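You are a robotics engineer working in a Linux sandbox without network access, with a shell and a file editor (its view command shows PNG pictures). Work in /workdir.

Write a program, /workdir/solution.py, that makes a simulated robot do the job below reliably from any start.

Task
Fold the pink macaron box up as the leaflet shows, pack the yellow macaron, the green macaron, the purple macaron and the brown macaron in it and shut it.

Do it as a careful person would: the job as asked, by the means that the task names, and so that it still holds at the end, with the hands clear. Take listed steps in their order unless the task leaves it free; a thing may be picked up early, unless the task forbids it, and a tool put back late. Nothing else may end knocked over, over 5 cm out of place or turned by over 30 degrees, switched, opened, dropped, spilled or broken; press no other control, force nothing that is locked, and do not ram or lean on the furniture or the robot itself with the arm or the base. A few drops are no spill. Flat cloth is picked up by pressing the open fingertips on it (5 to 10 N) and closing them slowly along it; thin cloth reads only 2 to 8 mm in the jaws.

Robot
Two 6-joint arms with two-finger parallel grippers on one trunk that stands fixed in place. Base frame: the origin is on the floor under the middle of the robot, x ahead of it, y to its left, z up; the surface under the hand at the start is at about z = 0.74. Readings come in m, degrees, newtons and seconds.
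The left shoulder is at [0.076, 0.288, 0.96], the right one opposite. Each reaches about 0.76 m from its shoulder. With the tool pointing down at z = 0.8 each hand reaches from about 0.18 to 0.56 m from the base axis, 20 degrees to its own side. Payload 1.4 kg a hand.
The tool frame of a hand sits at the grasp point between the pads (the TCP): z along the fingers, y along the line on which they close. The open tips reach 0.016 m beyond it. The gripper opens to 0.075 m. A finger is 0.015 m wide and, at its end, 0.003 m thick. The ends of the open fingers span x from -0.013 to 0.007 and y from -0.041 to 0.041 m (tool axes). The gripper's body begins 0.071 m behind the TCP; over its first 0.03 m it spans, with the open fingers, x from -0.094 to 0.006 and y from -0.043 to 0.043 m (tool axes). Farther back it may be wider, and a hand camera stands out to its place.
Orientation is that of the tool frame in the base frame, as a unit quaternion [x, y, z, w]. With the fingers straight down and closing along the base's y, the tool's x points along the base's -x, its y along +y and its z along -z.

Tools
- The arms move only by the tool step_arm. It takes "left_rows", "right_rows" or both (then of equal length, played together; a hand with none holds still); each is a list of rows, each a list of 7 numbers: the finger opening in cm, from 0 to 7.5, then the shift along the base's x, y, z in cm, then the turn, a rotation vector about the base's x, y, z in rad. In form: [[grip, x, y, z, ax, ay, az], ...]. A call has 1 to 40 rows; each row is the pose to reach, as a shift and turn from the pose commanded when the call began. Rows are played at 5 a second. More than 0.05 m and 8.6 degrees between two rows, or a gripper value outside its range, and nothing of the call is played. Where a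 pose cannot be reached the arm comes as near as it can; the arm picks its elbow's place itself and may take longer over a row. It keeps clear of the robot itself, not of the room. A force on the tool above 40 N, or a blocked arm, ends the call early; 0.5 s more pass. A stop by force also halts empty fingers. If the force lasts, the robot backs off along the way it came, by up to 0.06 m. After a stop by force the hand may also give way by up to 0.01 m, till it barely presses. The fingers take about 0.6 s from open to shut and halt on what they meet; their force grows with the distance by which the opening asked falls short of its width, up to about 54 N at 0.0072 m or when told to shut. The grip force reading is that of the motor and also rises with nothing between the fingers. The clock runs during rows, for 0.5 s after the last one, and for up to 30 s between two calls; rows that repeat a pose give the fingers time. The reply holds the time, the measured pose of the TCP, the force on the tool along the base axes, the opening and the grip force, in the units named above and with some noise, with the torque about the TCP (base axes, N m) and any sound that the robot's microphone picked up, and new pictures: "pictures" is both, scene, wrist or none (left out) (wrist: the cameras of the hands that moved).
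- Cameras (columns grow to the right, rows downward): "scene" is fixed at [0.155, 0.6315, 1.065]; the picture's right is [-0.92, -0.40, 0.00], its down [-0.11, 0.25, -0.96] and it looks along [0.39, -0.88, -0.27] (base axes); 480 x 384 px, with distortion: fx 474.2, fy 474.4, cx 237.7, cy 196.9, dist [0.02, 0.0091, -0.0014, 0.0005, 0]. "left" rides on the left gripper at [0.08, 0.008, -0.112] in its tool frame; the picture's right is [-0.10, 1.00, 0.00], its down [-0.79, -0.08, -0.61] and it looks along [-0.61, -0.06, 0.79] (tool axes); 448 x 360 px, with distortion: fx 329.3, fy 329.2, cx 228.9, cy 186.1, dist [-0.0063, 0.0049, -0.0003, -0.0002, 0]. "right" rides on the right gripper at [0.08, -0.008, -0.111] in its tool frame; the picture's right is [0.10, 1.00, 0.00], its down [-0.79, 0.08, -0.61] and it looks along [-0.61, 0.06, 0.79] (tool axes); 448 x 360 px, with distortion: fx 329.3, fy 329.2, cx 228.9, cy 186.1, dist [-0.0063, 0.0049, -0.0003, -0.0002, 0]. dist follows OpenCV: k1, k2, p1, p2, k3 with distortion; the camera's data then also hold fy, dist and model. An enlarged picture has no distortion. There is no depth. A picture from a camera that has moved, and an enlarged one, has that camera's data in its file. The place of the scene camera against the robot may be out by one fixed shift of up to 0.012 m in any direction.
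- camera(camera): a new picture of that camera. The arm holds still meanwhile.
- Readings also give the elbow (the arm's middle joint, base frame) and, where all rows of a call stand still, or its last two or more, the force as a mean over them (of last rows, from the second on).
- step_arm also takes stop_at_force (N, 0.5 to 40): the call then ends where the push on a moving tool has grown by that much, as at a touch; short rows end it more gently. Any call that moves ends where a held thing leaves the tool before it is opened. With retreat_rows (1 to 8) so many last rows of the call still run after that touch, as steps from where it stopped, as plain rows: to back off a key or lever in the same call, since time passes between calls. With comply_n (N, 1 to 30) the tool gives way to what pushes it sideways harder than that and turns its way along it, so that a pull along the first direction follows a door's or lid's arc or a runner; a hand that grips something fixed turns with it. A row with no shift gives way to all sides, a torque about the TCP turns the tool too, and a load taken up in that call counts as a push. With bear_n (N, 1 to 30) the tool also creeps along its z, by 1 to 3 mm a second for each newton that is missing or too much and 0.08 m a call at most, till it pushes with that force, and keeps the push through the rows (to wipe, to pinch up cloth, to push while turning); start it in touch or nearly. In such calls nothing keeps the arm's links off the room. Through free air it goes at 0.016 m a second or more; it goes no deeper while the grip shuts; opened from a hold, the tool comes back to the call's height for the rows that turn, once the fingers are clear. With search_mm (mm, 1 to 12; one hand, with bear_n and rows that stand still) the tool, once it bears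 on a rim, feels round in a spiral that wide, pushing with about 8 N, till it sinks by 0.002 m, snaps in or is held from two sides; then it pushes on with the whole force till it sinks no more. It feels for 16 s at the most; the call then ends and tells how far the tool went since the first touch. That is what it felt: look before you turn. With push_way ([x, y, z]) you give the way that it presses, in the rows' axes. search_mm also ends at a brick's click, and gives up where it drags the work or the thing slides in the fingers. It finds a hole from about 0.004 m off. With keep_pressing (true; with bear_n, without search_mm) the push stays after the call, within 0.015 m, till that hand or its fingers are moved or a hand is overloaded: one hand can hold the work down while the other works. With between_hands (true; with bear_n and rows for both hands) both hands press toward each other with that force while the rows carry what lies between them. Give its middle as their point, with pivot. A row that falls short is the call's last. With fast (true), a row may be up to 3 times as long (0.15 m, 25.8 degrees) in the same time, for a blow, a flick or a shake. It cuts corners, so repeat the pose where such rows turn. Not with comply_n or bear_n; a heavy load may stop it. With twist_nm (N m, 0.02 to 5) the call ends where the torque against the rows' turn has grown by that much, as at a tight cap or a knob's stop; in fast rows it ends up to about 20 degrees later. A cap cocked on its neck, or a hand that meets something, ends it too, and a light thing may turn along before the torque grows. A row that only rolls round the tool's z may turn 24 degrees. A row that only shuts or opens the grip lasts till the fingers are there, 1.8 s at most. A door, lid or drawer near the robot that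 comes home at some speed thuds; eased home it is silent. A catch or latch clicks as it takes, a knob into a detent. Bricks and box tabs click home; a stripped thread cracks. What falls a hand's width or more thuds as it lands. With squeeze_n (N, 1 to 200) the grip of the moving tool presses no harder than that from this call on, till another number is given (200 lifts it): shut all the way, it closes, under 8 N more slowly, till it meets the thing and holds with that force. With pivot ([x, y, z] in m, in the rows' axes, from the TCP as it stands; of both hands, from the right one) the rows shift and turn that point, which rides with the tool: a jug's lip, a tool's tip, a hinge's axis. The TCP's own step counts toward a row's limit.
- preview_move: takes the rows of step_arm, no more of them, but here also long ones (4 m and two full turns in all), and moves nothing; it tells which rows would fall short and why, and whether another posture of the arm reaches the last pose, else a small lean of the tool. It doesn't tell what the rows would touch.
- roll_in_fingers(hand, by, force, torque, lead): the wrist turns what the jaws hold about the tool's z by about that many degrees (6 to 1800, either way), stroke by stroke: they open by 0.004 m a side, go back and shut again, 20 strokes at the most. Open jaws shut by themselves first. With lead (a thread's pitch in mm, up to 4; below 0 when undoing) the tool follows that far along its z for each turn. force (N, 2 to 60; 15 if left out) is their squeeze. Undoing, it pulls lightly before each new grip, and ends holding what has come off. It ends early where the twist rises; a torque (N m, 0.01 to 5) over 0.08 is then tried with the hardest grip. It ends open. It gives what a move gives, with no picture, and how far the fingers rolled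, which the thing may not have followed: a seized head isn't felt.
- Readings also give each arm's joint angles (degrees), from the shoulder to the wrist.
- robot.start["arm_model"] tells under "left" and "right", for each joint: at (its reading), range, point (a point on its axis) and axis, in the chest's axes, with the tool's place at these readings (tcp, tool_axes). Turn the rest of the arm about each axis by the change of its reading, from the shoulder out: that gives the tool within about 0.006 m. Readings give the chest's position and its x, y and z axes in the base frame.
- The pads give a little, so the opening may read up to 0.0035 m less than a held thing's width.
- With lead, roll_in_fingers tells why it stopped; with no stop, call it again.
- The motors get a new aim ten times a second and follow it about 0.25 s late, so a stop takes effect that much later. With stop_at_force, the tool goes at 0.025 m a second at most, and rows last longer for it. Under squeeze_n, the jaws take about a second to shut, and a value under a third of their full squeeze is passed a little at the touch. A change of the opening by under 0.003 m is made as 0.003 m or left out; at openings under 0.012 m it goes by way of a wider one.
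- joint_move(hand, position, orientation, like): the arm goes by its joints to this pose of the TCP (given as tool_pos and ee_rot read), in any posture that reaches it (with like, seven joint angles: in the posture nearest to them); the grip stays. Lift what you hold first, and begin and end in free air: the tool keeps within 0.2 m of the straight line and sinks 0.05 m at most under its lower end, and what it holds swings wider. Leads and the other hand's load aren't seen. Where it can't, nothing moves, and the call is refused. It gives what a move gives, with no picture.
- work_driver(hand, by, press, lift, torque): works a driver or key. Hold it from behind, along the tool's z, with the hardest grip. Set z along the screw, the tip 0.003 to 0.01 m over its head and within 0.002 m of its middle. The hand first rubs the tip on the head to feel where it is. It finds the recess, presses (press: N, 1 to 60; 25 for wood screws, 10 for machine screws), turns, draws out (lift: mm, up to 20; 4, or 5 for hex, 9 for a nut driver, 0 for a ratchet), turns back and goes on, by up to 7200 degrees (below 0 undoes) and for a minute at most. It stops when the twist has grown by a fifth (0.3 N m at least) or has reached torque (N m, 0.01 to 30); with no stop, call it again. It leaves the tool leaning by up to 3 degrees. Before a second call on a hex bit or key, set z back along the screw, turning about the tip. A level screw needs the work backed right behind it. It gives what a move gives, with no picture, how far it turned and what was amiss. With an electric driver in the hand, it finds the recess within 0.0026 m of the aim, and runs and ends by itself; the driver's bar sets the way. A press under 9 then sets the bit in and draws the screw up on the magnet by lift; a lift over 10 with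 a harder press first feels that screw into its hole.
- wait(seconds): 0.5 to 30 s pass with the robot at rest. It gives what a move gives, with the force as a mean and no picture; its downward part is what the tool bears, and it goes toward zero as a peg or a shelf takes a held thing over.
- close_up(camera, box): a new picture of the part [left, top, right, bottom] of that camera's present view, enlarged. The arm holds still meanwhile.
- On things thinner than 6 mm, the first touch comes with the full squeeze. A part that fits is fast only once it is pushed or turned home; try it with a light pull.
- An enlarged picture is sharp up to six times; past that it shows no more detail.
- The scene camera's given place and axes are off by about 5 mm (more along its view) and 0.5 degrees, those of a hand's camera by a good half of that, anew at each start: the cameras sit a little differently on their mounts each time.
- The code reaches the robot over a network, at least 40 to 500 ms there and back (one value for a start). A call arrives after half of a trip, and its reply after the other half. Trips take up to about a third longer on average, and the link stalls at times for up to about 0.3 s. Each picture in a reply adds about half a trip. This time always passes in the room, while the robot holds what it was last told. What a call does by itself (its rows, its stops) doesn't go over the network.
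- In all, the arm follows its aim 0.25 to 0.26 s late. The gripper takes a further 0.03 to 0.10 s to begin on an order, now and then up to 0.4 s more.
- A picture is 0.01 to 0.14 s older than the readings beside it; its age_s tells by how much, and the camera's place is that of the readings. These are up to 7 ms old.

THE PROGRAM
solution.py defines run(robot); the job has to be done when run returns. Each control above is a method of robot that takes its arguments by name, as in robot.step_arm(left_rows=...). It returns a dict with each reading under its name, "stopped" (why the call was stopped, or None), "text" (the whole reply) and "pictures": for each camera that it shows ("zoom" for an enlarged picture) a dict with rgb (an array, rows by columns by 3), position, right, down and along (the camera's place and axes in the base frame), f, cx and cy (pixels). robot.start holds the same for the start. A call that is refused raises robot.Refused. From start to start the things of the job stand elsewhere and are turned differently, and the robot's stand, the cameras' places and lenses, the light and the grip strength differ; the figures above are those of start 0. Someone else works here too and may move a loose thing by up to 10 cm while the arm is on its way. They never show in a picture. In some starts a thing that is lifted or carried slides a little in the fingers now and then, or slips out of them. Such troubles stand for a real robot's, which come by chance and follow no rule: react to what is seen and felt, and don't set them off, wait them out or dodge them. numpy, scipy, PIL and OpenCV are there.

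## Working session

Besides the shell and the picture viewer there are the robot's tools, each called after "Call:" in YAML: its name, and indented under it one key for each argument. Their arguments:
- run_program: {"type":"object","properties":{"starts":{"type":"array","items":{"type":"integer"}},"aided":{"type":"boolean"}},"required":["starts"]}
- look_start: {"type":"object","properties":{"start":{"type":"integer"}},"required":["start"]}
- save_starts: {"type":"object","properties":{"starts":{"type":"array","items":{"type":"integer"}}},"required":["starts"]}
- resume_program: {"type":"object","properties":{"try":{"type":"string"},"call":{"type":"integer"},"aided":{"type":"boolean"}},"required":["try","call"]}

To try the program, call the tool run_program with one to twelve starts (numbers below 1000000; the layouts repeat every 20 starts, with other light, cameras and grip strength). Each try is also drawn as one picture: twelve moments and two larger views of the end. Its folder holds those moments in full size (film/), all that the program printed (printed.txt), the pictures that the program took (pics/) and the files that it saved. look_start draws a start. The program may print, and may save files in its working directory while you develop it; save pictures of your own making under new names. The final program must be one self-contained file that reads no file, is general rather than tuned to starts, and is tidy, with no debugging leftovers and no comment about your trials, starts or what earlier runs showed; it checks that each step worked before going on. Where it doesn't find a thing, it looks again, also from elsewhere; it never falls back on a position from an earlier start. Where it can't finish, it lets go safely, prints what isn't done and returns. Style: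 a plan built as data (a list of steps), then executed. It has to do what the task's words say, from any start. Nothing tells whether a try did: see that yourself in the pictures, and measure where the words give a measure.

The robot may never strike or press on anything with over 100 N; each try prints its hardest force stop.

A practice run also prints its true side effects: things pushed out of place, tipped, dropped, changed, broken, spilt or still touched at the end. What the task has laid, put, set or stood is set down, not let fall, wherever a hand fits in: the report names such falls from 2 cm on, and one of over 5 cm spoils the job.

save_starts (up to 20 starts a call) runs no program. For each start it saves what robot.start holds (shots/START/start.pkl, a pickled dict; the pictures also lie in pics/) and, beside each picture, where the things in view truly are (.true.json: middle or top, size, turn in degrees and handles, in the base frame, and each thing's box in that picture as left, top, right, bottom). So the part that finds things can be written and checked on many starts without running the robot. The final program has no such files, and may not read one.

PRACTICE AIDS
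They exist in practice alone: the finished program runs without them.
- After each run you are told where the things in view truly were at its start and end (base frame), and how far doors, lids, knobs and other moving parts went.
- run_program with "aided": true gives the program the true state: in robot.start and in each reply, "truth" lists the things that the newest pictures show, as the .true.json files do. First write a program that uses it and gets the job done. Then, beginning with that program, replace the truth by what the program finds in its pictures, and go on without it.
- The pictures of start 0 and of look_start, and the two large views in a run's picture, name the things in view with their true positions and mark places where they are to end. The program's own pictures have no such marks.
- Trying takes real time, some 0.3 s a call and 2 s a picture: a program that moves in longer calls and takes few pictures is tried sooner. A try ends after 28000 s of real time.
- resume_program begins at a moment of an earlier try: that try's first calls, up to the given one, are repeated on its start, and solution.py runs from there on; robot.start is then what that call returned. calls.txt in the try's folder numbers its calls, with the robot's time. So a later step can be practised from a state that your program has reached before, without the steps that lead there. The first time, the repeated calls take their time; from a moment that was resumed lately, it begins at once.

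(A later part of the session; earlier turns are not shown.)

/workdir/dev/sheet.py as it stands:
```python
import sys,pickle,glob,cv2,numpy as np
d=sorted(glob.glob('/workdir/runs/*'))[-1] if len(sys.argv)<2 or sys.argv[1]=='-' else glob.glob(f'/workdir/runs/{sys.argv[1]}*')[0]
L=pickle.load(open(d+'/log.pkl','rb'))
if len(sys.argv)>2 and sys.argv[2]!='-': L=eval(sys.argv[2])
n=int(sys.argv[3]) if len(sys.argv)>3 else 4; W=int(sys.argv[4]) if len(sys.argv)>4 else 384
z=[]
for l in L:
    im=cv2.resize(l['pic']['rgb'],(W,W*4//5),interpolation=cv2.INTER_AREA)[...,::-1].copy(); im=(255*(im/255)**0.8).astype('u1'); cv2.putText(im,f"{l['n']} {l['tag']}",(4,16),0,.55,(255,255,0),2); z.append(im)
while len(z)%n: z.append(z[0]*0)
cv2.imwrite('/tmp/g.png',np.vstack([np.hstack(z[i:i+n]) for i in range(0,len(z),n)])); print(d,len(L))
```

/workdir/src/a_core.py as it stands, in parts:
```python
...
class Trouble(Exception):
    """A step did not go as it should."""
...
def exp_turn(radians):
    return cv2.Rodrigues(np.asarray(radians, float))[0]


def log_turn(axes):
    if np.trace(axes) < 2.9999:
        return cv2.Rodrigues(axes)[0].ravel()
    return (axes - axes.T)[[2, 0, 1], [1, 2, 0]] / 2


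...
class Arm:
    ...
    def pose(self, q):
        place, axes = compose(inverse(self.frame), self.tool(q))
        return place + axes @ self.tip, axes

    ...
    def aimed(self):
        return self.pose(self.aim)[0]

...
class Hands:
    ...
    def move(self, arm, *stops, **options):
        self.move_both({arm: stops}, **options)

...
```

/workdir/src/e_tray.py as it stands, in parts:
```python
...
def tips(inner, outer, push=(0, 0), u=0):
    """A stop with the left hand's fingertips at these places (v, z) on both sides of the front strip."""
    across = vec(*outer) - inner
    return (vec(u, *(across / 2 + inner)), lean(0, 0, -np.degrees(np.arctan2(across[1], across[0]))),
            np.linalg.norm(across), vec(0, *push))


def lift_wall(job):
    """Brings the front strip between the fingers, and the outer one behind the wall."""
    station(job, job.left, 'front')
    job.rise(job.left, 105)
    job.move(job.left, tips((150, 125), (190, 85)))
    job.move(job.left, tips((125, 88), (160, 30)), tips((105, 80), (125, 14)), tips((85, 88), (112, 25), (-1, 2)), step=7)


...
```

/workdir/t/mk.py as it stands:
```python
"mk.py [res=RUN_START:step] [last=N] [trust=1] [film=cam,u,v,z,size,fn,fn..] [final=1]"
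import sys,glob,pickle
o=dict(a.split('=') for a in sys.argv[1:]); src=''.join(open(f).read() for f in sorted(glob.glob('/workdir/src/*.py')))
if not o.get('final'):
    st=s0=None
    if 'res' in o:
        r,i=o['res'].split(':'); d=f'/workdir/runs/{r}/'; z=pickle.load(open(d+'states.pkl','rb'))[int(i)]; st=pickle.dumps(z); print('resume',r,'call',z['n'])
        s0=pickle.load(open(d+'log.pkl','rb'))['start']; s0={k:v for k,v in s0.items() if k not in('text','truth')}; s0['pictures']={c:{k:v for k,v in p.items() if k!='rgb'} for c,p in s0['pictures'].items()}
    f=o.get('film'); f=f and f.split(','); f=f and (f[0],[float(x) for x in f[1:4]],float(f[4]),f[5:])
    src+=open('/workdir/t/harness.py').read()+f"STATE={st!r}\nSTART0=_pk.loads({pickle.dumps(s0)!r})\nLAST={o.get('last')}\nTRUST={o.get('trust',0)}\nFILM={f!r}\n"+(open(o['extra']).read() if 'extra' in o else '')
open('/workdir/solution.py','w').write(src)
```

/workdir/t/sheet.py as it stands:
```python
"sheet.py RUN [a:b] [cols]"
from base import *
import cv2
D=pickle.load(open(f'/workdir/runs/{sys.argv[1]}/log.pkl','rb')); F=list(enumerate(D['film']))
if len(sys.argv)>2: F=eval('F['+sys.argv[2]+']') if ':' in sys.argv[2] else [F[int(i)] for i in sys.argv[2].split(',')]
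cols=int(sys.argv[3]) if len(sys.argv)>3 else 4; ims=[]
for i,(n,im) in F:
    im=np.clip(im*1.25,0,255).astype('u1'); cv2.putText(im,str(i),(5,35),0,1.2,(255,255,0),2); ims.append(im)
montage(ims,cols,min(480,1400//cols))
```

View /workdir/start0/pics/000_scene.png

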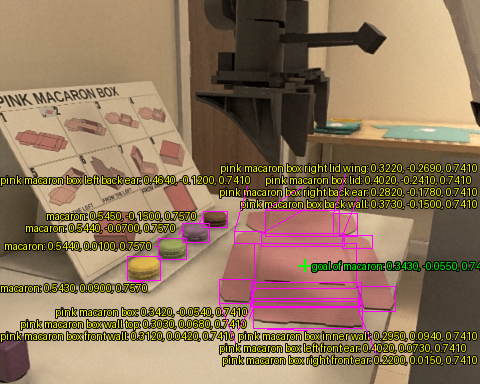

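```bash
cd /workdir; ls -ld --time-style=+%H:%M runs/07[5-9]* runs/08* | awk '{print $6,$7}' | paste -sd' '; ls runs/076_start40; t/lg 076_start40 | sed -n '/== 7 /,$p' | grep -v "touch\|pry" | cut -c1-150 | head -70
```

```text
05:35 runs/075_start25 05:43 runs/076_start40 05:38 runs/076_start42 05:43 runs/076_start43 05:42 runs/076_start47 05:45 runs/076_start48 05:43 runs/076_start49 05:51 runs/077_start42 05:52 runs/078_start42 05:55 runs/079_start42 05:57 runs/080_start42 06:03 runs/081_start42 06:04 runs/081_start43 06:03 runs/081_start48
calls.txt
film
film.png
log.pkl
log.txt
pics
printed.txt
solution.py
states.pkl
200 == 7 raise the front wall t=380
201 reach_table l aim [-0 183 25] off [-2.5 2 -0 ] felt [-0 1 -0] w74.9 g0 T0.6
221 raise_front l aim [-0 180 1.8] off [0.1 0 -0.4] felt [2 -3 -2] w74.9 g0 T-0.2
222 raise_front l aim [-0 173 1.8] off [-6 1.5 -0.1] felt [4 -3 -3] ff [0 -3 0] w75.0 g0 T-0.7
224 raise_front l aim [-0 76.5 78.3] off [-8.4 2.8 1 ] felt [5 -5 -3] ff [0 -3 0] w75.0 g1 T-0.4
225 raise_front l aim [0 150 110] off [1 -0.4 0.2] felt [1 0 2] w74.9 g0 T-1.1
228 OBS 9 193 0.89 x=340(347) y=13(11) yaw=3(2) rid=38(35) inn=-7(1) 1s
228 == 8 crease the top of the front wall t=439
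230 lift_wall l aim [0 170 105] off [-1.2 1.6 -1.4] felt [1 -0 -2] w56.4 g0 T0.5
231 lift_wall l aim [-0 98.5 56.5] off [-0.7 -0.8 0.7] felt [-3 -1 5] ff [0 -1 2] w69.5 g0 T-0.8
232 crease_ridge l aim [-4 53.5 43 ] off [-2.3 1.3 1.4] felt [3 -7 -3] ff [0 -4 0] w50.5 g2 T-0.4
233 crease_ridge l aim [-4 72 52] off [7.3 -2.1 -1 ] felt [-4 -0 3] ff [0 -4 2] w11.2 g2 T-0.4
234 crease_ridge l aim [-4 76.5 52.1] off [8.1 -3.1 -1.1] felt [-5 1 1] ff [0 -3 0] w2.9 g11 T0.6
235 crease_ridge l aim [-4 123.2 4.1] off [1.9 2 3.5] felt [-1 1 -17] ff [0 0 -12] w3.6 g16 T5.1
236 crease_ridge l aim [-4 113.3 88.8] off [-0.9 -0.3 -0.3] felt [1 -0 1] w24.9 g0 T-0.9
239 OBS 10 221 0.70 x=340(347) y=12(11) yaw=2(2) rid=72(49) inn=-7(8) 1s
239 == 9 set the far side upright t=468
241 square_side l aim [72 40 36] off [5.5 -1.1 0.2] felt [-7 2 3] ff [-3 0 0] w59.9 g1 T0.4
242 square_side l aim [92 40 36] off [1.1 0.3 0.3] felt [4 -1 -2] w59.7 g0 T-0.4
245 OBS 11 293 0.85 x=341(347) y=15(11) yaw=2(2) ffe=90(88) fro=25(26) rid=62(49) inn=-2(8) 0s
245 == 10 set the near side upright t=482
245 == 11 roll the inner wall into its slots t=482
247 lift_wall l aim [0 170 105] off [-0.7 1 -2 ] felt [0 0 -2] w55.5 g0 T0.4
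248 lift_wall l aim [-0 98.5 56.5] off [0.5 -1.1 2.5] felt [-3 0 4] ff [0 -1 2] w69.3 g0 T-0.4
249 roll_front l aim [-0 80.5 62 ] off [1.1 -0.9 1 ] felt [-4 -1 3] ff [0 -3 1] w60.4 g0 T-0.1
250 ! stopped in row 5 (left hand): the held thing left the tool; the commanded pose is now the measured one
251 roll_front l aim [0 66 16] off [2.8 -25.9 4.9] felt [1 4 -9] ff [0 -1 -2] w25.1 g0 T4.1
252 roll_front l aim [0 72 17] off [8.2 -15.9 1.5] felt [-3 5 3] ff [0 0 4] w0.0 g41 T0.4
253 roll_front l aim [0 73 17] off [5.6 -13.9 -0 ] felt [-1 4 -1] ff [0 0 -4] w0.0 g42 T1.5
254 roll_front l aim [-0 73 16] off [4.1 -12.5 -5.7] felt [0 3 -5] ff [0 0 -12] w0.0 g42 T2.5
255 roll_front l aim [-0 73 15] off [4.6 -13.1 -4.8] felt [-0 3 -6] ff [0 0 -12] w0.0 g42 T3.1
256 roll_front l aim [-0 73 14] off [4.5 -13.2 -5.4] felt [-0 3 -6] ff [0 0 -12] w0.0 g42 T2.8
257 roll_front l aim [-0 73 13] off [1.9 -11.8 -4.6] felt [2 2 -7] ff [0 0 -12] w0.0 g42 T2.5
258 roll_front l aim [-0 73 12] off [2.8 -12.3 -5.5] felt [1 2 -6] ff [0 0 -12] w0.0 g41 T2.5
259 roll_front l aim [-0 73 10] off [4.4 -14.1 -4.6] felt [-0 3 -7] ff [0 0 -12] w0.0 g42 T3.3
260 roll_front l aim [0 73 75] off [0.8 0.6 -1.5] felt [-0 -1 1] w28.3 g0 T-0.9
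263 OBS 12 118 0.68 x=336(344) y=47(51) yaw=4(4) fbe=88(66) nea=86(90) nbe=87(57) fro=41(50) rid=57(56) inn=30(36) 2s
263 -- try 2
268 drag l aim [-0 35 18] off [-2.7 1.2 -0.1] felt [-1 1 -0] w0.0 g41 T0.7
268 drag r aim [20 -195 18] off [-7 -4.7 -4.9] felt [1 -0 -1] w0.0 g36 T0.7
275 drag l aim [-0 35 3.8] off [2 -1.8 1.3] felt [-1 -0 -15] ff [0 0 -5] w0.0 g42 T5.4
275 drag r aim [20 -195 2.9] off [-9.6 -5.5 0.9] felt [5 2 -26] ff [0 0 -5] w0.0 g37 T7.9
276 drag l aim [357 53.2 3.8] off [-23 22.7 1.2] felt [7 -7 -16] ff [1.7 -2.2 -5 ] w0.0 g42 T3.2
276 drag r aim [365.4 -180.5 2.9] off [0.5 20.7 2.6] felt [3 -7 -17] ff [0.6 -2.7 -5 ] w0.0 g36 T5.8
277 drag l aim [380 30.6 4.8] off [-24.4 21.3 0.7] felt [7 -8 -15] ff [1.7 -2.2 -5 ] w0.0 g42 T3.0
277 drag r aim [365 -201.1 3.9] off [6.2 17.3 1.5] felt [1 -6 -15] ff [0.6 -2.7 -5 ] w0.0 g37 T5.0
278 drag l aim [381.4 31.9 5.8] off [-12.4 10.5 0.3] felt [2 -2 -8] ff [1.7 -2.2 -5 ] w0.0 g41 T2.0
278 drag r aim [359.2 -197.8 4.9] off [13.9 9.5 0.3] felt [-3 -4 -9] ff [0.6 -2.7 -5 ] w0.0 g37 T4.1
279 drag l aim [369.4 42.7 6.2] off [5.6 -4.2 -0.1] felt [-2 2 -3] ff [1.7 -2.2 -5 ] w0.0 g42 T2.0
279 drag r aim [351.5 -190 5.4] off [21.9 0.9 -0.4] felt [-4 -2 -5] ff [0.6 -2.7 -5 ] w0.0 g36 T3.0
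280 drag l aim [351.4 57.4 5.9] off [16 -14.3 0.9] felt [-4 4 2] ff [1.7 -2.2 -5 ] w0.0 g42 T0.7
280 drag r aim [343.5 -181.4 5.4] off [22.4 -5.8 -0.6] felt [-5 -0 -5] ff [0.6 -2.7 -5 ] w0.0 g37 T2.7
281 drag l aim [367.4 43.2 3.8] off [-3.5 2.1 0.4] felt [4 -4 -8] w0.0 g42 T1.4
281 drag r aim [365.9 -187.2 2.9] off [-2.3 -2.9 -0.5] felt [5 0 -22] w0.0 g36 T5.5
287 OBS 13 316 0.69 x=362(366) y=17(17) yaw=-2(-1) ffe=90(88) fbe=88(70) nbe=86(70) fro=45(49) rid=61(56) inn=33(36) 1s
292 pin r aim [-18 -20 25] off [-5.8 -6.6 -4.6] felt [-0 -0 0] w0.0 g41 T0.6
296 pin r aim [-18 -20 2.8] off [-13.7 -0 -0.5] felt [-1 6 -36] ff [0 0 -26] w0.0 g42 T13.2
297 OBS 14 154 0.77 x=361(366) y=25(22) yaw=-2(-2) ffe=90(88) fbe=88(70) nbe=86(70) fro=51(49) rid=56(56) inn=28(36) 0s
299 lift_wall l aim [0 170 105] off [-1 1.1 -3.9] felt [-4 -2 1] w56.4 g0 T0.1
300 lift_wall l aim [-0 98.5 56.5] off [1.1 -1.5 2.6] felt [-3 1 4] ff [0 -1 2] w69.5 g0 T-0.5
301 roll_front l aim [-0 80.5 62 ] off [1.5 -2.1 0.9] felt [-5 -0 5] ff [0 -3 1] w60.6 g0 T-0.5
302 roll_front l aim [-0 66 16] off [0.3 -1.1 -0.9] felt [1 -1 -4] ff [0 -1 -2] w26.0 g1 T1.5
303 roll_front l aim [0 72 17] off [-0.1 0.2 -0.6] felt [1 -1 6] ff [0 0 4] w8.4 g54 T-2.1
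304 roll_front l aim [0 73 17] off [5.7 -2.6 -0.4] felt [-4 1 -3] ff [0 0 -4] w8.9 g14 T2.3
305 roll_front l aim [-0 73 16] off [1.7 -2 -0.1] felt [-2 -0 -16] ff [0 0 -12] w9.1 g14 T6.3
306 ! heard: click, click
306 roll_front l aim [-0 73 15] off [-1.3 -0.9 1.1] felt [0 -1 -18] ff [0 0 -12] w9.1 g15 T6.5
307 ! stopped in row 3 (right hand): the force on the tool passed its limit at 40 N (the readings are from after the stop); the commanded pose is now 
307 roll_front l aim [-0.6 75.3 8.2] off [0 0 0] felt [1 -0 2] w19.0 g0 T-0.7
307 END x=366 y=22 yaw=-2 inn=36 rid=56 fro=49 ffe=88 nfe=88 far=87 nbe=70 nea=88 fbe=70
```

```bash
cd /workdir; t/lg 076_start48 | sed -n '/== 8 /,$p' | grep -v "touch\|pry" | cut -c1-150 | head -42; echo; t/lg 075_start25 | head -3; grep -l "== 11" runs/0[67]*/log.txt
```

```text
326 == 8 crease the top of the front wall t=658
328 lift_wall l aim [0 170 105] off [-0.1 1.6 -1.7] felt [4 -1 -3] w57.1 g0 T-0.2
329 lift_wall l aim [-0 98.5 56.5] off [-0.9 -0 0.7] felt [-2 -1 4] ff [0 -1 2] w68.2 g1 T-0.8
330 crease_ridge l aim [-4 53.5 43 ] off [3.7 -3.6 0 ] felt [-3 -2 -3] ff [0 -4 0] w52.1 g1 T0.9
331 crease_ridge l aim [-4 72 52] off [2.5 1.1 -1.5] felt [-0 -3 5] ff [0 -4 2] w11.5 g2 T-2.1
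332 crease_ridge l aim [-4 76.5 52.1] off [7.1 -0.1 -1.7] felt [-5 0 1] ff [0 -3 0] w2.9 g14 T0.7
333 crease_ridge l aim [-4 123.2 4.1] off [0.1 3.9 2 ] felt [0 -1 -13] ff [0 0 -12] w3.4 g17 T3.7
334 crease_ridge l aim [-4 113.3 88.8] off [-0.6 -0.5 0.2] felt [-0 0 -0] w24.7 g0 T-0.4
337 OBS 14 255 0.83 x=350(346) y=17(18) yaw=-3(-5) fbe=88(85) fro=31(26) rid=57(51) inn=6(6) 1s
337 == 9 set the far side upright t=688
339 square_side l aim [72 40 36] off [4.7 0.2 -0.1] felt [-7 2 4] ff [-3 0 0] w60.0 g1 T0.3
340 square_side l aim [92 40 36] off [-0.1 0.8 0.5] felt [6 -2 -2] w59.8 g0 T-0.5
343 OBS 15 288 0.83 x=351(346) y=19(18) yaw=-4(-5) fbe=88(85) fro=26(26) rid=58(51) inn=2(6) 0s
343 == 10 set the near side upright t=704
343 == 11 roll the inner wall into its slots t=704
345 lift_wall l aim [0 170 105] off [0.1 0.3 -1 ] felt [-2 -0 -1] w55.7 g0 T0.4
346 lift_wall l aim [-0 98.5 56.5] off [-0.4 -0.4 3 ] felt [-3 -1 4] ff [0 -1 2] w67.9 g0 T-0.5
347 roll_front l aim [-0 80.5 62 ] off [0 -0.6 0.6] felt [-4 -2 4] ff [0 -3 1] w61.0 g0 T-0.3
348 roll_front l aim [0 66 16] off [-6.5 3.3 18.6] felt [-4 -2 -34] ff [0 -1 -2] w44.9 g51 T12.5
349 roll_front l aim [0 72 17] off [-3.6 -1.8 19.8] felt [-3 -1 -28] ff [0 0 4] w44.6 g50 T10.6
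350 roll_front l aim [0 73 17] off [-2.5 -6.2 7.1] felt [0 -0 -15] ff [0 0 -4] w45.4 g8 T5.5
351 roll_front l aim [-0 73 16] off [-3.6 -5.6 2.2] felt [-0 0 -17] ff [0 0 -12] w45.1 g9 T6.3
352 roll_front l aim [-0 73 15] off [-4.5 -6 2.4] felt [0 0 -18] ff [0 0 -12] w44.6 g7 T6.6
353 roll_front l aim [-0 73 14] off [-4.3 -7 2.2] felt [1 1 -17] ff [0 0 -12] w44.4 g6 T6.5
354 roll_front l aim [-0 73 13] off [-5.7 -7.3 1.6] felt [2 1 -15] ff [0 0 -12] w44.2 g4 T5.5
355 roll_front l aim [-0 73 12] off [-4.8 -8.7 0.5] felt [0 2 -13] ff [0 0 -12] w43.9 g4 T5.2
356 roll_front l aim [-0 73 10] off [-6.6 -8.8 0.1] felt [1 1 -11] ff [0 0 -12] w43.7 g3 T4.1
357 roll_front l aim [0 73 75] off [4.7 3 -13.4] felt [-1 1 24] w40.3 g52 T-8.8
360 OBS 16 167 0.83 x=357(356) y=27(34) yaw=-1(-2) far=86(91) ffe=84(88) fbe=90(86) nbe=94(87) fro=25(40) rid=57(15) inn=70(71) 1s
360 -- try 2
362 lift_wall l aim [0 170 105] off [0.6 2.7 -0.9] felt [4 -0 -4] w56.9 g0 T0.1
363 lift_wall l aim [-0 98.5 56.5] off [0.3 -0.6 2.9] felt [-4 -1 4] ff [0 -1 2] w67.9 g0 T-0.4
364 roll_front l aim [-0 80.5 62 ] off [0.7 -0.5 0.4] felt [-4 -1 4] ff [0 -3 1] w61.2 g1 T-0.4
365 roll_front l aim [0 66 16] off [-0.6 3.9 -0.3] felt [-1 -2 -4] ff [0 -1 -2] w26.4 g2 T1.6
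366 roll_front l aim [0 72 17] off [4.7 3.4 -0.4] felt [-5 1 2] ff [0 0 4] w8.2 g52 T0.6
367 roll_front l aim [0 73 17] off [1.2 5.2 -0.8] felt [-0 -0 1] ff [0 0 -4] w8.9 g14 T-0.1
368 roll_front l aim [-0 73 16] off [2.2 4 -1.3] felt [-4 0 -14] ff [0 0 -12] w8.9 g14 T6.0
369 roll_front l aim [-0 73 15] off [1.3 4.6 -0.6] felt [-3 0 -16] ff [0 0 -12] w8.9 g14 T6.2
370 roll_front l aim [-0 73 14] off [-2.5 6.2 0.1] felt [1 -2 -14] ff [0 0 -12] w8.9 g11 T4.7
371 roll_front l aim [-0 73 13] off [-0.6 4.8 0.4] felt [-1 -1 -14] ff [0 0 -12] w8.9 g11 T5.2
372 roll_front l aim [-0 73 12] off [-0.9 6.2 -2.1] felt [-0 -1 -10] ff [0 0 -12] w9.1 g5 T3.7
373 roll_front l aim [-0 73 10] off [-0.3 5.4 -2.8] felt [-0 -1 -8] ff [0 0 -12] w9.1 g5 T3.2

527 == 24 pack the brown macaron t=0
532 OBS 0 120 0.76 x=345(336) y=-57(-57) yaw=0(0) 0s
532 mac yellow 0.90 [372 -88.8] true [363 -89 14]
runs/069_start25/log.txt
runs/070_start25/log.txt
runs/076_start40/log.txt
runs/076_start48/log.txt
```

```bash
cd /workdir; cat > /tmp/x2.py <<'EOF'

def _fine(job, arm, stops, n=2, **kw):
    last = (arm.aimed(), arm.pose(arm.aim)[1], arm.grip, arm.push)
    for st in stops:
        for k in np.arange(1, n + 1) / n:
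            sw = log_turn(st[1] @ last[1].T)
            job.move(arm, (last[0] + (st[0] - last[0]) * k, exp_turn(sw * k) @ last[1], last[2] + (st[2] - last[2]) * k, last[3] + (st[3] - last[3]) * k), hold=0, **kw)
        last = st
def roll_front(job):
    arm = job.left
    lift_wall(job)
    _fine(job, arm, [tips((65, 88), (96, 36), (-3, 1))], 1, step=7)
    _fine(job, arm, [tips((50, 78), (80, 41), (-4, 0)), tips((45, 60), (80, 41), (-2.5, -2)), tips((44, 42), (80, 40), (-1, -4))], 3, step=4, angle=5)
    raise Trouble('end')
EOF
cd t; python3 mk.py res=076_start48:11 film=scene,0,75,50,220,_fine,lift_wall extra=/tmp/x2.py
```

```text
resume 076_start48 call 343
```

Call:
resume_program:
  try: "076_start48"
  call: 343
  aided: true

```text
start 48: the program ran to its end; ended at 732 s after 25 calls; force stops 0; side effects: mac box is still touched; mac box front is still touched; mac box roll is still touched; mac box inner is still touched; picture: runs/082_start48/film.png
truly, at the start (base frame, m): pink macaron box middle [0.381, 0.069, 0.741], turned 146.0 degrees; macaron middle [0.595, 0.12, 0.757], turned 90.0 degrees; pink macaron box inside top [0.38, 0.067, 0.743], turned 146.0 degrees; macaron middle [0.595, 0.04, 0.757], turned 130.0 degrees; macaron middle [0.595, -0.04, 0.757], turned 170.0 degrees; macaron middle [0.595, -0.12, 0.757], turned -150.0 degrees; pink macaron box lid middle [0.27, -0.093, 0.741], turned to -0.0 degrees (shut 90.0, open 0.0); pink macaron box left lid wing middle [0.339, -0.144, 0.741], turned to 0.0 degrees (shut 90.0, open 0.0); pink macaron box back wall middle [0.324, -0.014, 0.741], turned to -0.0 degrees (shut 90.0, open 0.0); pink macaron box left back ear middle [0.403, -0.068, 0.741], turned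 to 0.0 degrees (shut 90.0, open 0.0); pink macaron box lid flap middle [0.219, -0.168, 0.741], turned to 0.0 degrees (shut 90.0, open 0.0); pink macaron box right lid wing middle [0.198, -0.048, 0.741], turned to 0.0 degrees (shut 90.0, open 0.0); pink macaron box right back ear middle [0.245, 0.04, 0.741], turned to 0.0 degrees (shut 90.0, open 0.0); pink macaron box right side middle [0.302, 0.123, 0.741], turned to -0.0 degrees (shut 90.0, open 0.0); pink macaron box right front ear middle [0.359, 0.207, 0.741], turned to -0.0 degrees (shut 90.0, open 0.0); pink macaron box left side middle [0.46, 0.015, 0.741], turned to -0.0 degrees (shut 90.0, open 0.0)
truly, at the end (base frame, m): pink macaron box middle [0.347, 0.018, 0.741], turned 175.0 degrees; macaron middle [0.595, 0.12, 0.757], turned 90.0 degrees; pink macaron box inside top [0.346, 0.016, 0.743], turned 175.0 degrees; macaron middle [0.595, 0.04, 0.757], turned 130.0 degrees; macaron middle [0.595, -0.04, 0.757], turned 170.0 degrees; macaron middle [0.595, -0.12, 0.757], turned -150.0 degrees; pink macaron box inner wall middle [0.352, 0.086, 0.788], turned to 110.6 degrees (shut 90.0, open 0.0); pink macaron box wall top middle [0.354, 0.109, 0.791], turned to 11.1 degrees (shut 90.0, open 0.0); pink macaron box front wall middle [0.353, 0.101, 0.765], turned to 72.5 degrees (shut 90.0, open 0.0); pink macaron box right back ear middle [0.297, -0.052, 0.765], turned to 89.1 degrees (shut 90.0, open 0.0); pink macaron box right front ear middle [0.311, 0.094, 0.765], turned to 89.1 degrees (shut 90.0, open 0.0); pink macaron box left front ear middle [0.394, 0.087, 0.765], turned to 89.4 degrees (shut 90.0, open 0.0); pink macaron box right side middle [0.276, 0.023, 0.766], turned to 91.6 degrees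 (shut 90.0, open 0.0); pink macaron box back wall middle [0.338, -0.083, 0.742], turned to 0.3 degrees (shut 90.0, open 0.0); pink macaron box left back ear middle [0.384, -0.061, 0.765], turned to 85.1 degrees (shut 90.0, open 0.0); pink macaron box left side middle [0.417, 0.012, 0.766], turned to 90.8 degrees (shut 90.0, open 0.0)
truly, parts that move: pink macaron box lid turns from 90 (shut) to 0 (open) degrees: -0 at the start, -0.1 to -0 on the way, 0 at the end; pink macaron box left lid wing turns from 90 (shut) to 0 (open) degrees: 0 at the start, 0 to 0.7 on the way, 0.5 at the end; pink macaron box back wall turns from 90 (shut) to 0 (open) degrees: -0 at the start, -0 to 0.3 on the way, 0.3 at the end; pink macaron box left back ear turns from 90 (shut) to 0 (open) degrees: 0 at the start, -76.8 to 167.3 on the way, 85.1 at the end; pink macaron box lid flap turns from 90 (shut) to 0 (open) degrees: 0 at the start, 0 to 0.2 on the way, 0.1 at the end; pink macaron box right lid wing turns from 90 (shut) to 0 (open) degrees: 0 at the start, 0 to 0.1 on the way, 0.1 at the end; pink macaron box right back ear turns from 90 (shut) to 0 (open) degrees: 0 at the start, -78 to 167.8 on the way, 89.1 at the end; pink macaron box right side turns from 90 (shut) to 0 (open) degrees: -0 at the start, -0 to 160.9 on the way, 91.6 at the end
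roll the inner wall into its slots: end
FAILED 11 roll the inner wall into its slots
 | x=347 y=18 yaw=-5 fw~1 fbe=85 nbe=89 nea=92 nfe=89 far=91 fro=72 rid=11 inn=111 ffe=89
```

```bash
cd /workdir; t/lf 082_start48 _fine; cd t; python3 sheet.py 082_start48 0:12 4
```

```text
343 == 11 roll the inner wall into its slots t=0
345 lift_wall l aim [0 170 105] off [0.5 0 -0.6] felt [-0 0 -1] w55.7 g0 T0.2 film 0 x=346 y=18 yaw=-5 fw~1 fbe=85 nbe=89 nea=92 nfe=88 far=91 fro=26 rid=51 inn=6 ffe=88
347 lift_wall l aim [-0 98.5 56.5] off [-0.9 -0.3 2.6] felt [-3 -1 4] ff [0 -1 2] w67.9 g1 T-0.6 film 1 x=347 fro=40
349 l aim [-0 80.5 62 ] off [-0.1 -0.7 2.2] felt [-5 -1 4] ff [0 -3 1] w61.0 g0 T-0.1 film 2 nfe=89 fro=64
351 l aim [-0 75.3 61.2] off [-0.5 -0.1 1.8] felt [-3 -4 2] ff [0 -3.3 0.7] w57.4 g11 T0.6 film 3 fro=70 rid=50 inn=7
353 l aim [-0 70.2 60.3] off [-1.6 1.9 1.7] felt [-1 -6 1] ff [0 -3.7 0.3] w56.9 g30 T0.9 film 4 fro=71 inn=9
355 l aim [-0 65 59.5] off [-1.6 4 1.9] felt [-2 -11 -3] ff [0 -4 0] w56.4 g49 T2.5 film 5 fro=74 rid=47 inn=13
357 l aim [-0 64.2 56.5] off [-3.5 7.6 -0.3] felt [0 -12 -4] ff [0 -3.5 -0.7] w54.7 g41 T2.2 film 6 fro=57 rid=70 inn=20
359 l aim [-0 63.3 53.5] off [-2.7 12.4 -4.1] felt [-1 -10 -3] ff [0 -3 -1.3] w52.8 g42 T1.5 film 7 rid=76 inn=21
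361 l aim [-0 62.5 50.5] off [-6.7 11.5 -3.3] felt [5 -6 1] ff [0 -2.5 -2 ] w45.6 g26 T-1.1 film 8 fro=65 inn=106
363 l aim [0 62.3 47.3] off [-6.7 7.3 -0.9] felt [5 -5 -4] ff [0 -2 -2.7] w44.9 g40 T0.4 film 9 fro=70 rid=-2 inn=109
365 l aim [0 62.2 44.2] off [-6.4 7.2 -0.7] felt [4 -6 -5] ff [0 -1.5 -3.3] w44.6 g51 T0.5 film 10 fro=70 rid=5 inn=111
367 l aim [0 62 41] off [-5.7 7.5 -0.3] felt [3 -4 -4] ff [0 -1 -4] w44.6 g51 T0.4 film 11 fro=72 rid=11 ffe=89
368 END x=347 y=18 yaw=-5 fw~1 fbe=85 nbe=89 nea=92 nfe=89 far=91 fro=72 rid=11 inn=111 ffe=89
```

View /tmp/g.png

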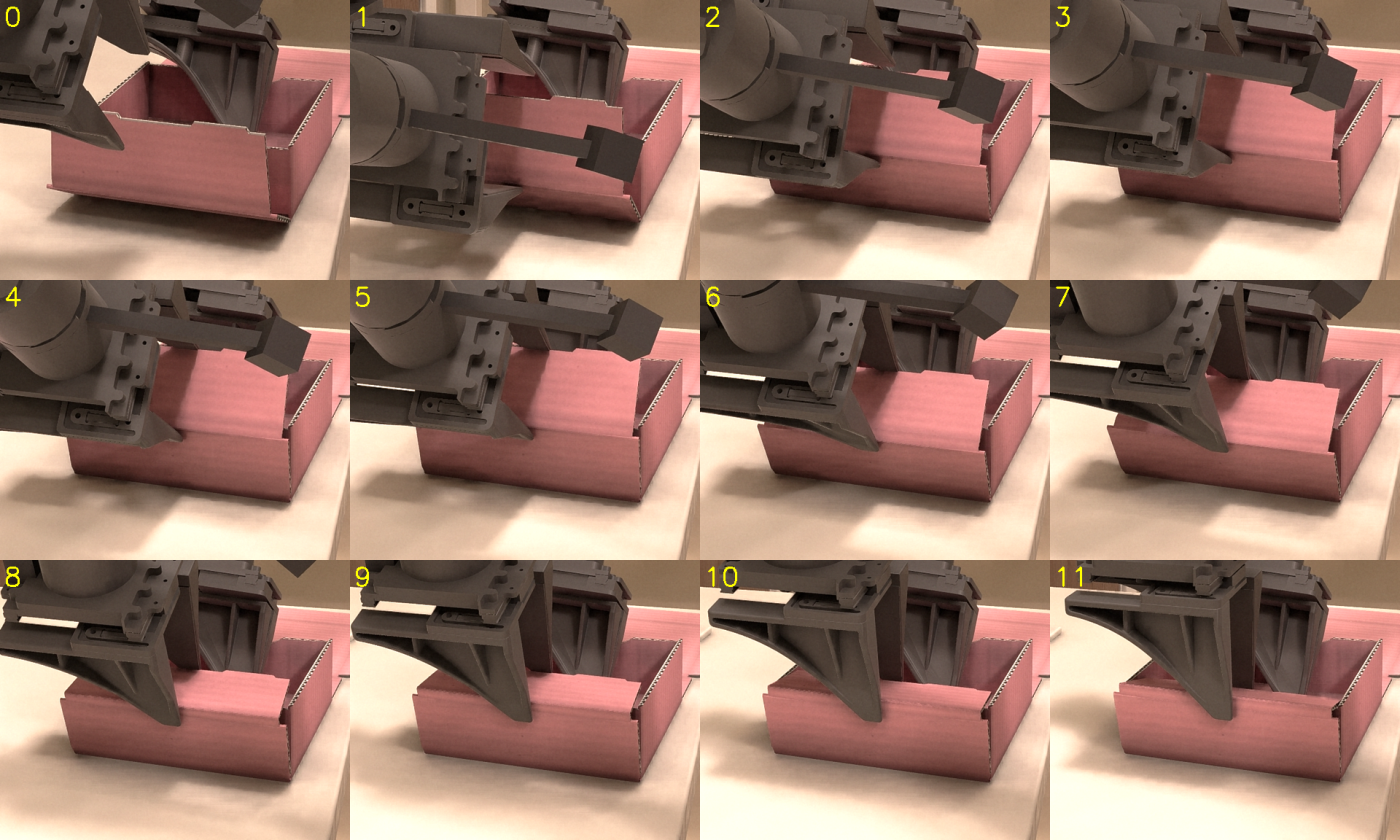

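```bash
cd /workdir; for s in 42 48 43; do echo "--- $s"; t/lg 076_start$s | sed -n '/== 1 /,/== 2 /p' | grep -v "touch\|drag\|reach_t" | awk '/ pry /{n++; if(!/ff \[[-0-9. ]*\]/ ) next} {print}' | grep -v "ff \[-[13]\|track" | cut -c1-135 | head -14; done
```

```text
--- 42
44 == 1 fold the far side up t=58
69 OBS 0 434 0.95 x=348(338) y=21(19) yaw=2(0) 0s
80 pin l aim [-8 24 4.2] off [-2.1 -5.4 2.9] felt [-1 1 -19] ff [0 0 -26] w0.0 g41 T6.9
81 OBS 1 149 0.95 x=348(339) y=19(16) yaw=2(0) 0s
89 pry r aim [124.5 -32 1.5] off [-0.5 -0.1 -0.5] felt [-3 -1 1] w74.8 g0 T-0.1
90 pry r aim [121.5 -32 1.8] off [2.8 -1 -1 ] felt [-6 -3 3] w74.8 g0 T0.6
91 pry r aim [118.5 -32 2.2] off [1.6 -0.6 -0.1] felt [-7 -2 4] w74.8 g1 T0.4
97 ! stopped in row 19 (left hand): the force on the tool passed its limit at 40 N (the readings are from after the stop); the commande
97 pry r aim [114.6 -34.7 1.2] off [0 0 0] felt [4 3 -1] w74.8 g0 T-0.7
97 END x=339 y=16
--- 48
44 == 1 fold the far side up t=69
71 OBS 0 424 0.94 x=362(356) y=30(29) yaw=-5(-6) 0s
76 pin l aim [-8 24 25] off [-0.8 0.5 0.9] felt [-1 0 -0] w0.0 g41 T0.6
80 pin l aim [-8 24 5.7] off [-5 -3.2 1 ] felt [2 -0 -22] ff [0 0 -26] w0.0 g40 T7.7
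81 OBS 1 135 0.88 x=362(356) y=30(27) yaw=-5(-6) 0s
89 pry r aim [124.5 -32 1.7] off [-0.7 -0.1 0.8] felt [1 1 2] w74.9 g0 T-1.2
90 pry r aim [124.5 -32 1.3] off [-0.8 -0.2 0.8] felt [0 -0 -0] w74.9 g0 T0.0
91 pry r aim [121.5 -32 1.1] off [0 -0.1 -0.2] felt [-6 -3 2] w74.9 g0 T0.8
93 pry r aim [118.5 -32 1.2] off [0.6 -1 -0.4] felt [-6 -3 2] w74.9 g0 T0.7
94 pry r aim [118.5 -32 1.8] off [0.8 -1.2 -0.1] felt [1 1 3] w74.9 g0 T-1.4
98 pry l aim [-8.1 24.2 5.7] off [-2.7 -3.5 2.4] felt [5 -2 -23] ff [7.2 0 -29 ] w0.0 g40 T7.3
100 pry r aim [128.5 -32 3.7] off [-2.3 1.7 0.3] felt [0 1 -1] w74.9 g0 T0.7
102 fold_side r aim [117 -32 2.2] off [-0.1 0.7 -0.7] felt [-6 -1 1] ff [-4.8 0 0 ] w74.9 g0 T1.2
112 fold_side r aim [83.5 -32 79.7] off [0.5 0.4 0.5] felt [1 -1 1] w74.9 g0 T-0.9
--- 43
44 == 1 fold the far side up t=73
71 OBS 0 405 0.95 x=357(360) y=21(20) yaw=-3(-3) 0s
80 pin l aim [-8 24 6.1] off [-6.8 -4.3 1.4] felt [1 1 -20] ff [0 0 -26] w0.0 g37 T7.2
81 OBS 1 142 0.92 x=357(361) y=19(17) yaw=-3(-3) 0s
91 pry r aim [124.5 -32 0.6] off [0.8 0.5 0.9] felt [2 1 1] w74.6 g0 T-1.1
92 pry r aim [124.5 -32 0.1] off [1.7 1.2 1.7] felt [2 1 -1] w74.6 g0 T0.0
93 pry r aim [124.5 -32 -0.6] off [0.9 0 0.7] felt [0 0 -2] w74.6 g0 T1.1
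94 pry r aim [121.5 -32 -0.3] off [3.2 0.7 1 ] felt [-6 -2 0] w74.6 g0 T1.5
95 pry r aim [118.5 -32 -0.3] off [5.6 0.9 0.7] felt [-6 -2 1] w74.9 g0 T1.1
102 pry r aim [128.5 -32 2.6] off [-0.9 -0.1 -0.1] felt [0 -0 -1] w74.6 g0 T1.1
103 fold_side r aim [123.5 -32 1.1] off [0.8 -0.6 -0.3] felt [-7 -3 3] w74.6 g0 T0.6
104 fold_side r aim [117 -32 1.1] off [3.1 0.9 0.8] felt [-8 -2 1] ff [-4.8 0 0 ] w74.9 g1 T1.6
105 fold_side r aim [96.8 -32 28 ] off [8.7 0.4 -2.1] felt [-10 -3 4] ff [-6.4 0 1 ] w74.9 g1 T0.3
114 fold_side r aim [83.5 -32 78.6] off [0.4 -0.7 -0 ] felt [0 0 2] w74.6 g0 T-1.3
```

```bash
cd /workdir; for s in 43 49 40; do echo "--- $s"; t/lg 076_start$s | sed -n '/== 1 /,/== 3 /p' | grep "track\|OBS\|==" | cut -c1-135 | awk '/track/{n++; if(n%8>0 && n%8<4) next} {print}' | sed 's/w7[45].*//' ; done
```

```text
--- 43
44 == 1 fold the far side up t=73
71 OBS 0 405 0.95 x=357(360) y=21(20) yaw=-3(-3) 0s
81 OBS 1 142 0.92 x=357(361) y=19(17) yaw=-3(-3) 0s
109 track r aim [36.9 -37.7 26.2] off [7.8 8.3 2.5] felt [-6 -3 -1] ff [-3.9 0 -3.5] 
110 track r aim [33.3 -39.8 21 ] off [3.1 7.6 2.1] felt [-2 -1 -1] ff [-4.2 0 -5.7] 
111 track r aim [34.1 -39.7 16.5] off [5.9 9.9 3.6] felt [-2 0 -13] ff [-3.6 0 -7.1] 
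112 track r aim [30.7 -41.5 11.2] off [8.7 11.8 6.6] felt [-2 2 -16] ff [-2.7 0 -7.5] 
113 track r aim [27.7 -43.4 7.3] off [11 14.1 9.6] felt [-1 1 -18] ff [-2.5 0 -7.6] 
117 OBS 2 152 0.81 x=348(352) y=18(17) yaw=-8(-8) far=83(82) ffe=-10(-9) fbe=-8(-9) 1s
117 == 2 fold the near side up t=222
144 OBS 3 395 0.91 x=357(360) y=18(18) yaw=-1(-1) 0s
154 OBS 4 152 0.83 x=359(362) y=15(15) yaw=-1(-1) 0s
179 track r aim [-45 -33.9 27.7] off [0.3 5 1.2] felt [5 1 -4] ff [3.9 0 -3.5] 
180 track r aim [-41.4 -36.4 21.7] off [0.3 7.2 4.1] felt [5 1 -10] ff [4.2 0 -5.7] 
181 track r aim [-38.5 -38.7 14.3] off [1 10.9 6.8] felt [6 4 -20] ff [3.6 0 -7.1] 
182 track r aim [-36.5 -38.7 10.2] off [4.9 11.9 6.4] felt [1 1 -14] ff [2.7 0 -7.5] 
183 track r aim [-39.8 -42.8 6.6] off [10.5 17.3 9.1] felt [0 -2 -12] ff [2.5 0 -7.6] 
187 OBS 5 215 0.90 x=361(365) y=18(16) yaw=2(1) nfe=-39(-37) nbe=-35(-37) 1s
187 == 3 fold the near back ear in t=364
--- 49
44 == 1 fold the far side up t=61
70 OBS 0 405 0.92 x=320(318) y=11(9) yaw=0(1) 0s
81 OBS 1 135 0.92 x=321(318) y=7(5) yaw=0(1) 0s
105 track r aim [38.4 -36.6 28.9] off [8.2 7 1.7] felt [-7 -3 2] ff [-3.9 0 -3.5] 
106 track r aim [33.4 -38.5 23.2] off [6.6 7.4 3.4] felt [-4 -0 -4] ff [-4.2 0 -5.7] 
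107 track r aim [31.4 -39.2 16.9] off [6.9 9.8 4.8] felt [-2 1 -13] ff [-3.6 0 -7.1] 
108 track r aim [29.4 -41.3 11.3] off [10 12.8 6.5] felt [-1 2 -18] ff [-2.7 0 -7.5] 
109 track r aim [28.9 -41.3 10.1] off [10.2 13.2 7.7] felt [-0 1 -19] ff [-2.5 0 -7.6] 
113 OBS 2 154 0.90 x=315(314) y=4(3) yaw=-2(-2) far=83(83) ffe=-10(-11) fbe=-10(-11) 0s
113 == 2 fold the near side up t=188
140 OBS 3 428 0.92 x=352(349) y=20(19) yaw=3(3) 0s
151 OBS 4 147 0.88 x=353(350) y=16(15) yaw=2(3) 0s
177 track r aim [-39.9 -30.4 31.1] off [-8.9 -0.9 -0.6] felt [8 1 -5] ff [3.9 0 -3.5] 
178 track r aim [-33.1 -30.9 25.2] off [-10.2 0.9 2 ] felt [6 2 -11] ff [4.2 0 -5.7] 
179 track r aim [-28.4 -32.5 18.2] off [-13.7 3.1 4.6] felt [8 5 -20] ff [3.6 0 -7.1] 
180 track r aim [-26.4 -32.5 14 ] off [-8.6 4.8 3.7] felt [3 0 -14] ff [2.7 0 -7.5] 
181 track r aim [-27 -36 10.9] off [-5.7 9.4 5.5] felt [1 0 -18] ff [2.5 0 -7.6] 
185 OBS 5 216 0.87 x=354(352) y=17(15) yaw=4(4) nfe=-39(-38) nbe=-36(-38) 1s
185 == 3 fold the near back ear in t=315
--- 40
44 == 1 fold the far side up t=62
68 OBS 0 419 0.92 x=346(351) y=15(12) yaw=3(3) 0s
78 OBS 1 150 0.89 x=348(352) y=13(11) yaw=3(3) 0s
102 track r aim [38.6 -35.7 29.5] off [4.2 4.9 -0.7] felt [-7 -2 1] ff [-3.9 0 -3.5] 
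103 track r aim [36.6 -36.6 25.2] off [2.8 6.5 1.1] felt [-4 -0 -9] ff [-4.2 0 -5.7] 
104 track r aim [35.1 -38.1 19.1] off [0.5 8.1 4.6] felt [-1 1 -15] ff [-3.6 0 -7.1] 
105 track r aim [35.2 -39.7 11.9] off [0.1 10.2 8.1] felt [0 3 -23] ff [-2.7 0 -7.5] w73.9 g0 T9.2
106 track r aim [34.7 -39.7 10.7] off [-3.7 9.4 5 ] felt [3 2 -18] ff [-2.5 0 -7.6] w73.9 g0 T7.3
110 OBS 2 159 0.85 x=342(346) y=11(9) yaw=0(0) far=87(86) ffe=-30(-33) fbe=-31(-33) 0s
110 == 2 fold the near side up t=184
137 track r aim [-44.5 -32.8 29.1] off [-0.9 3.6 1.3] felt [6 1 -4] ff [3.9 0 -3.5] 
138 track r aim [-40.4 -35.1 23.3] off [1.2 7.9 4.9] felt [3 0 -10] ff [4.2 0 -5.7] 
139 track r aim [-39 -38.9 15.3] off [1.1 12.8 8.7] felt [5 2 -18] ff [3.6 0 -7.1] 
140 track r aim [-37 -38.9 11.2] off [3 12.8 8.5] felt [3 3 -18] ff [2.7 0 -7.5] 
141 track r aim [-36.5 -38.9 9.9] off [5.5 14.4 8.2] felt [1 -1 -14] ff [2.5 0 -7.6] 
145 OBS 3 236 0.86 x=344(349) y=12(10) yaw=2(2) nfe=-34(-34) nbe=-32(-34) 0s
145 == 3 fold the near back ear in t=246
```

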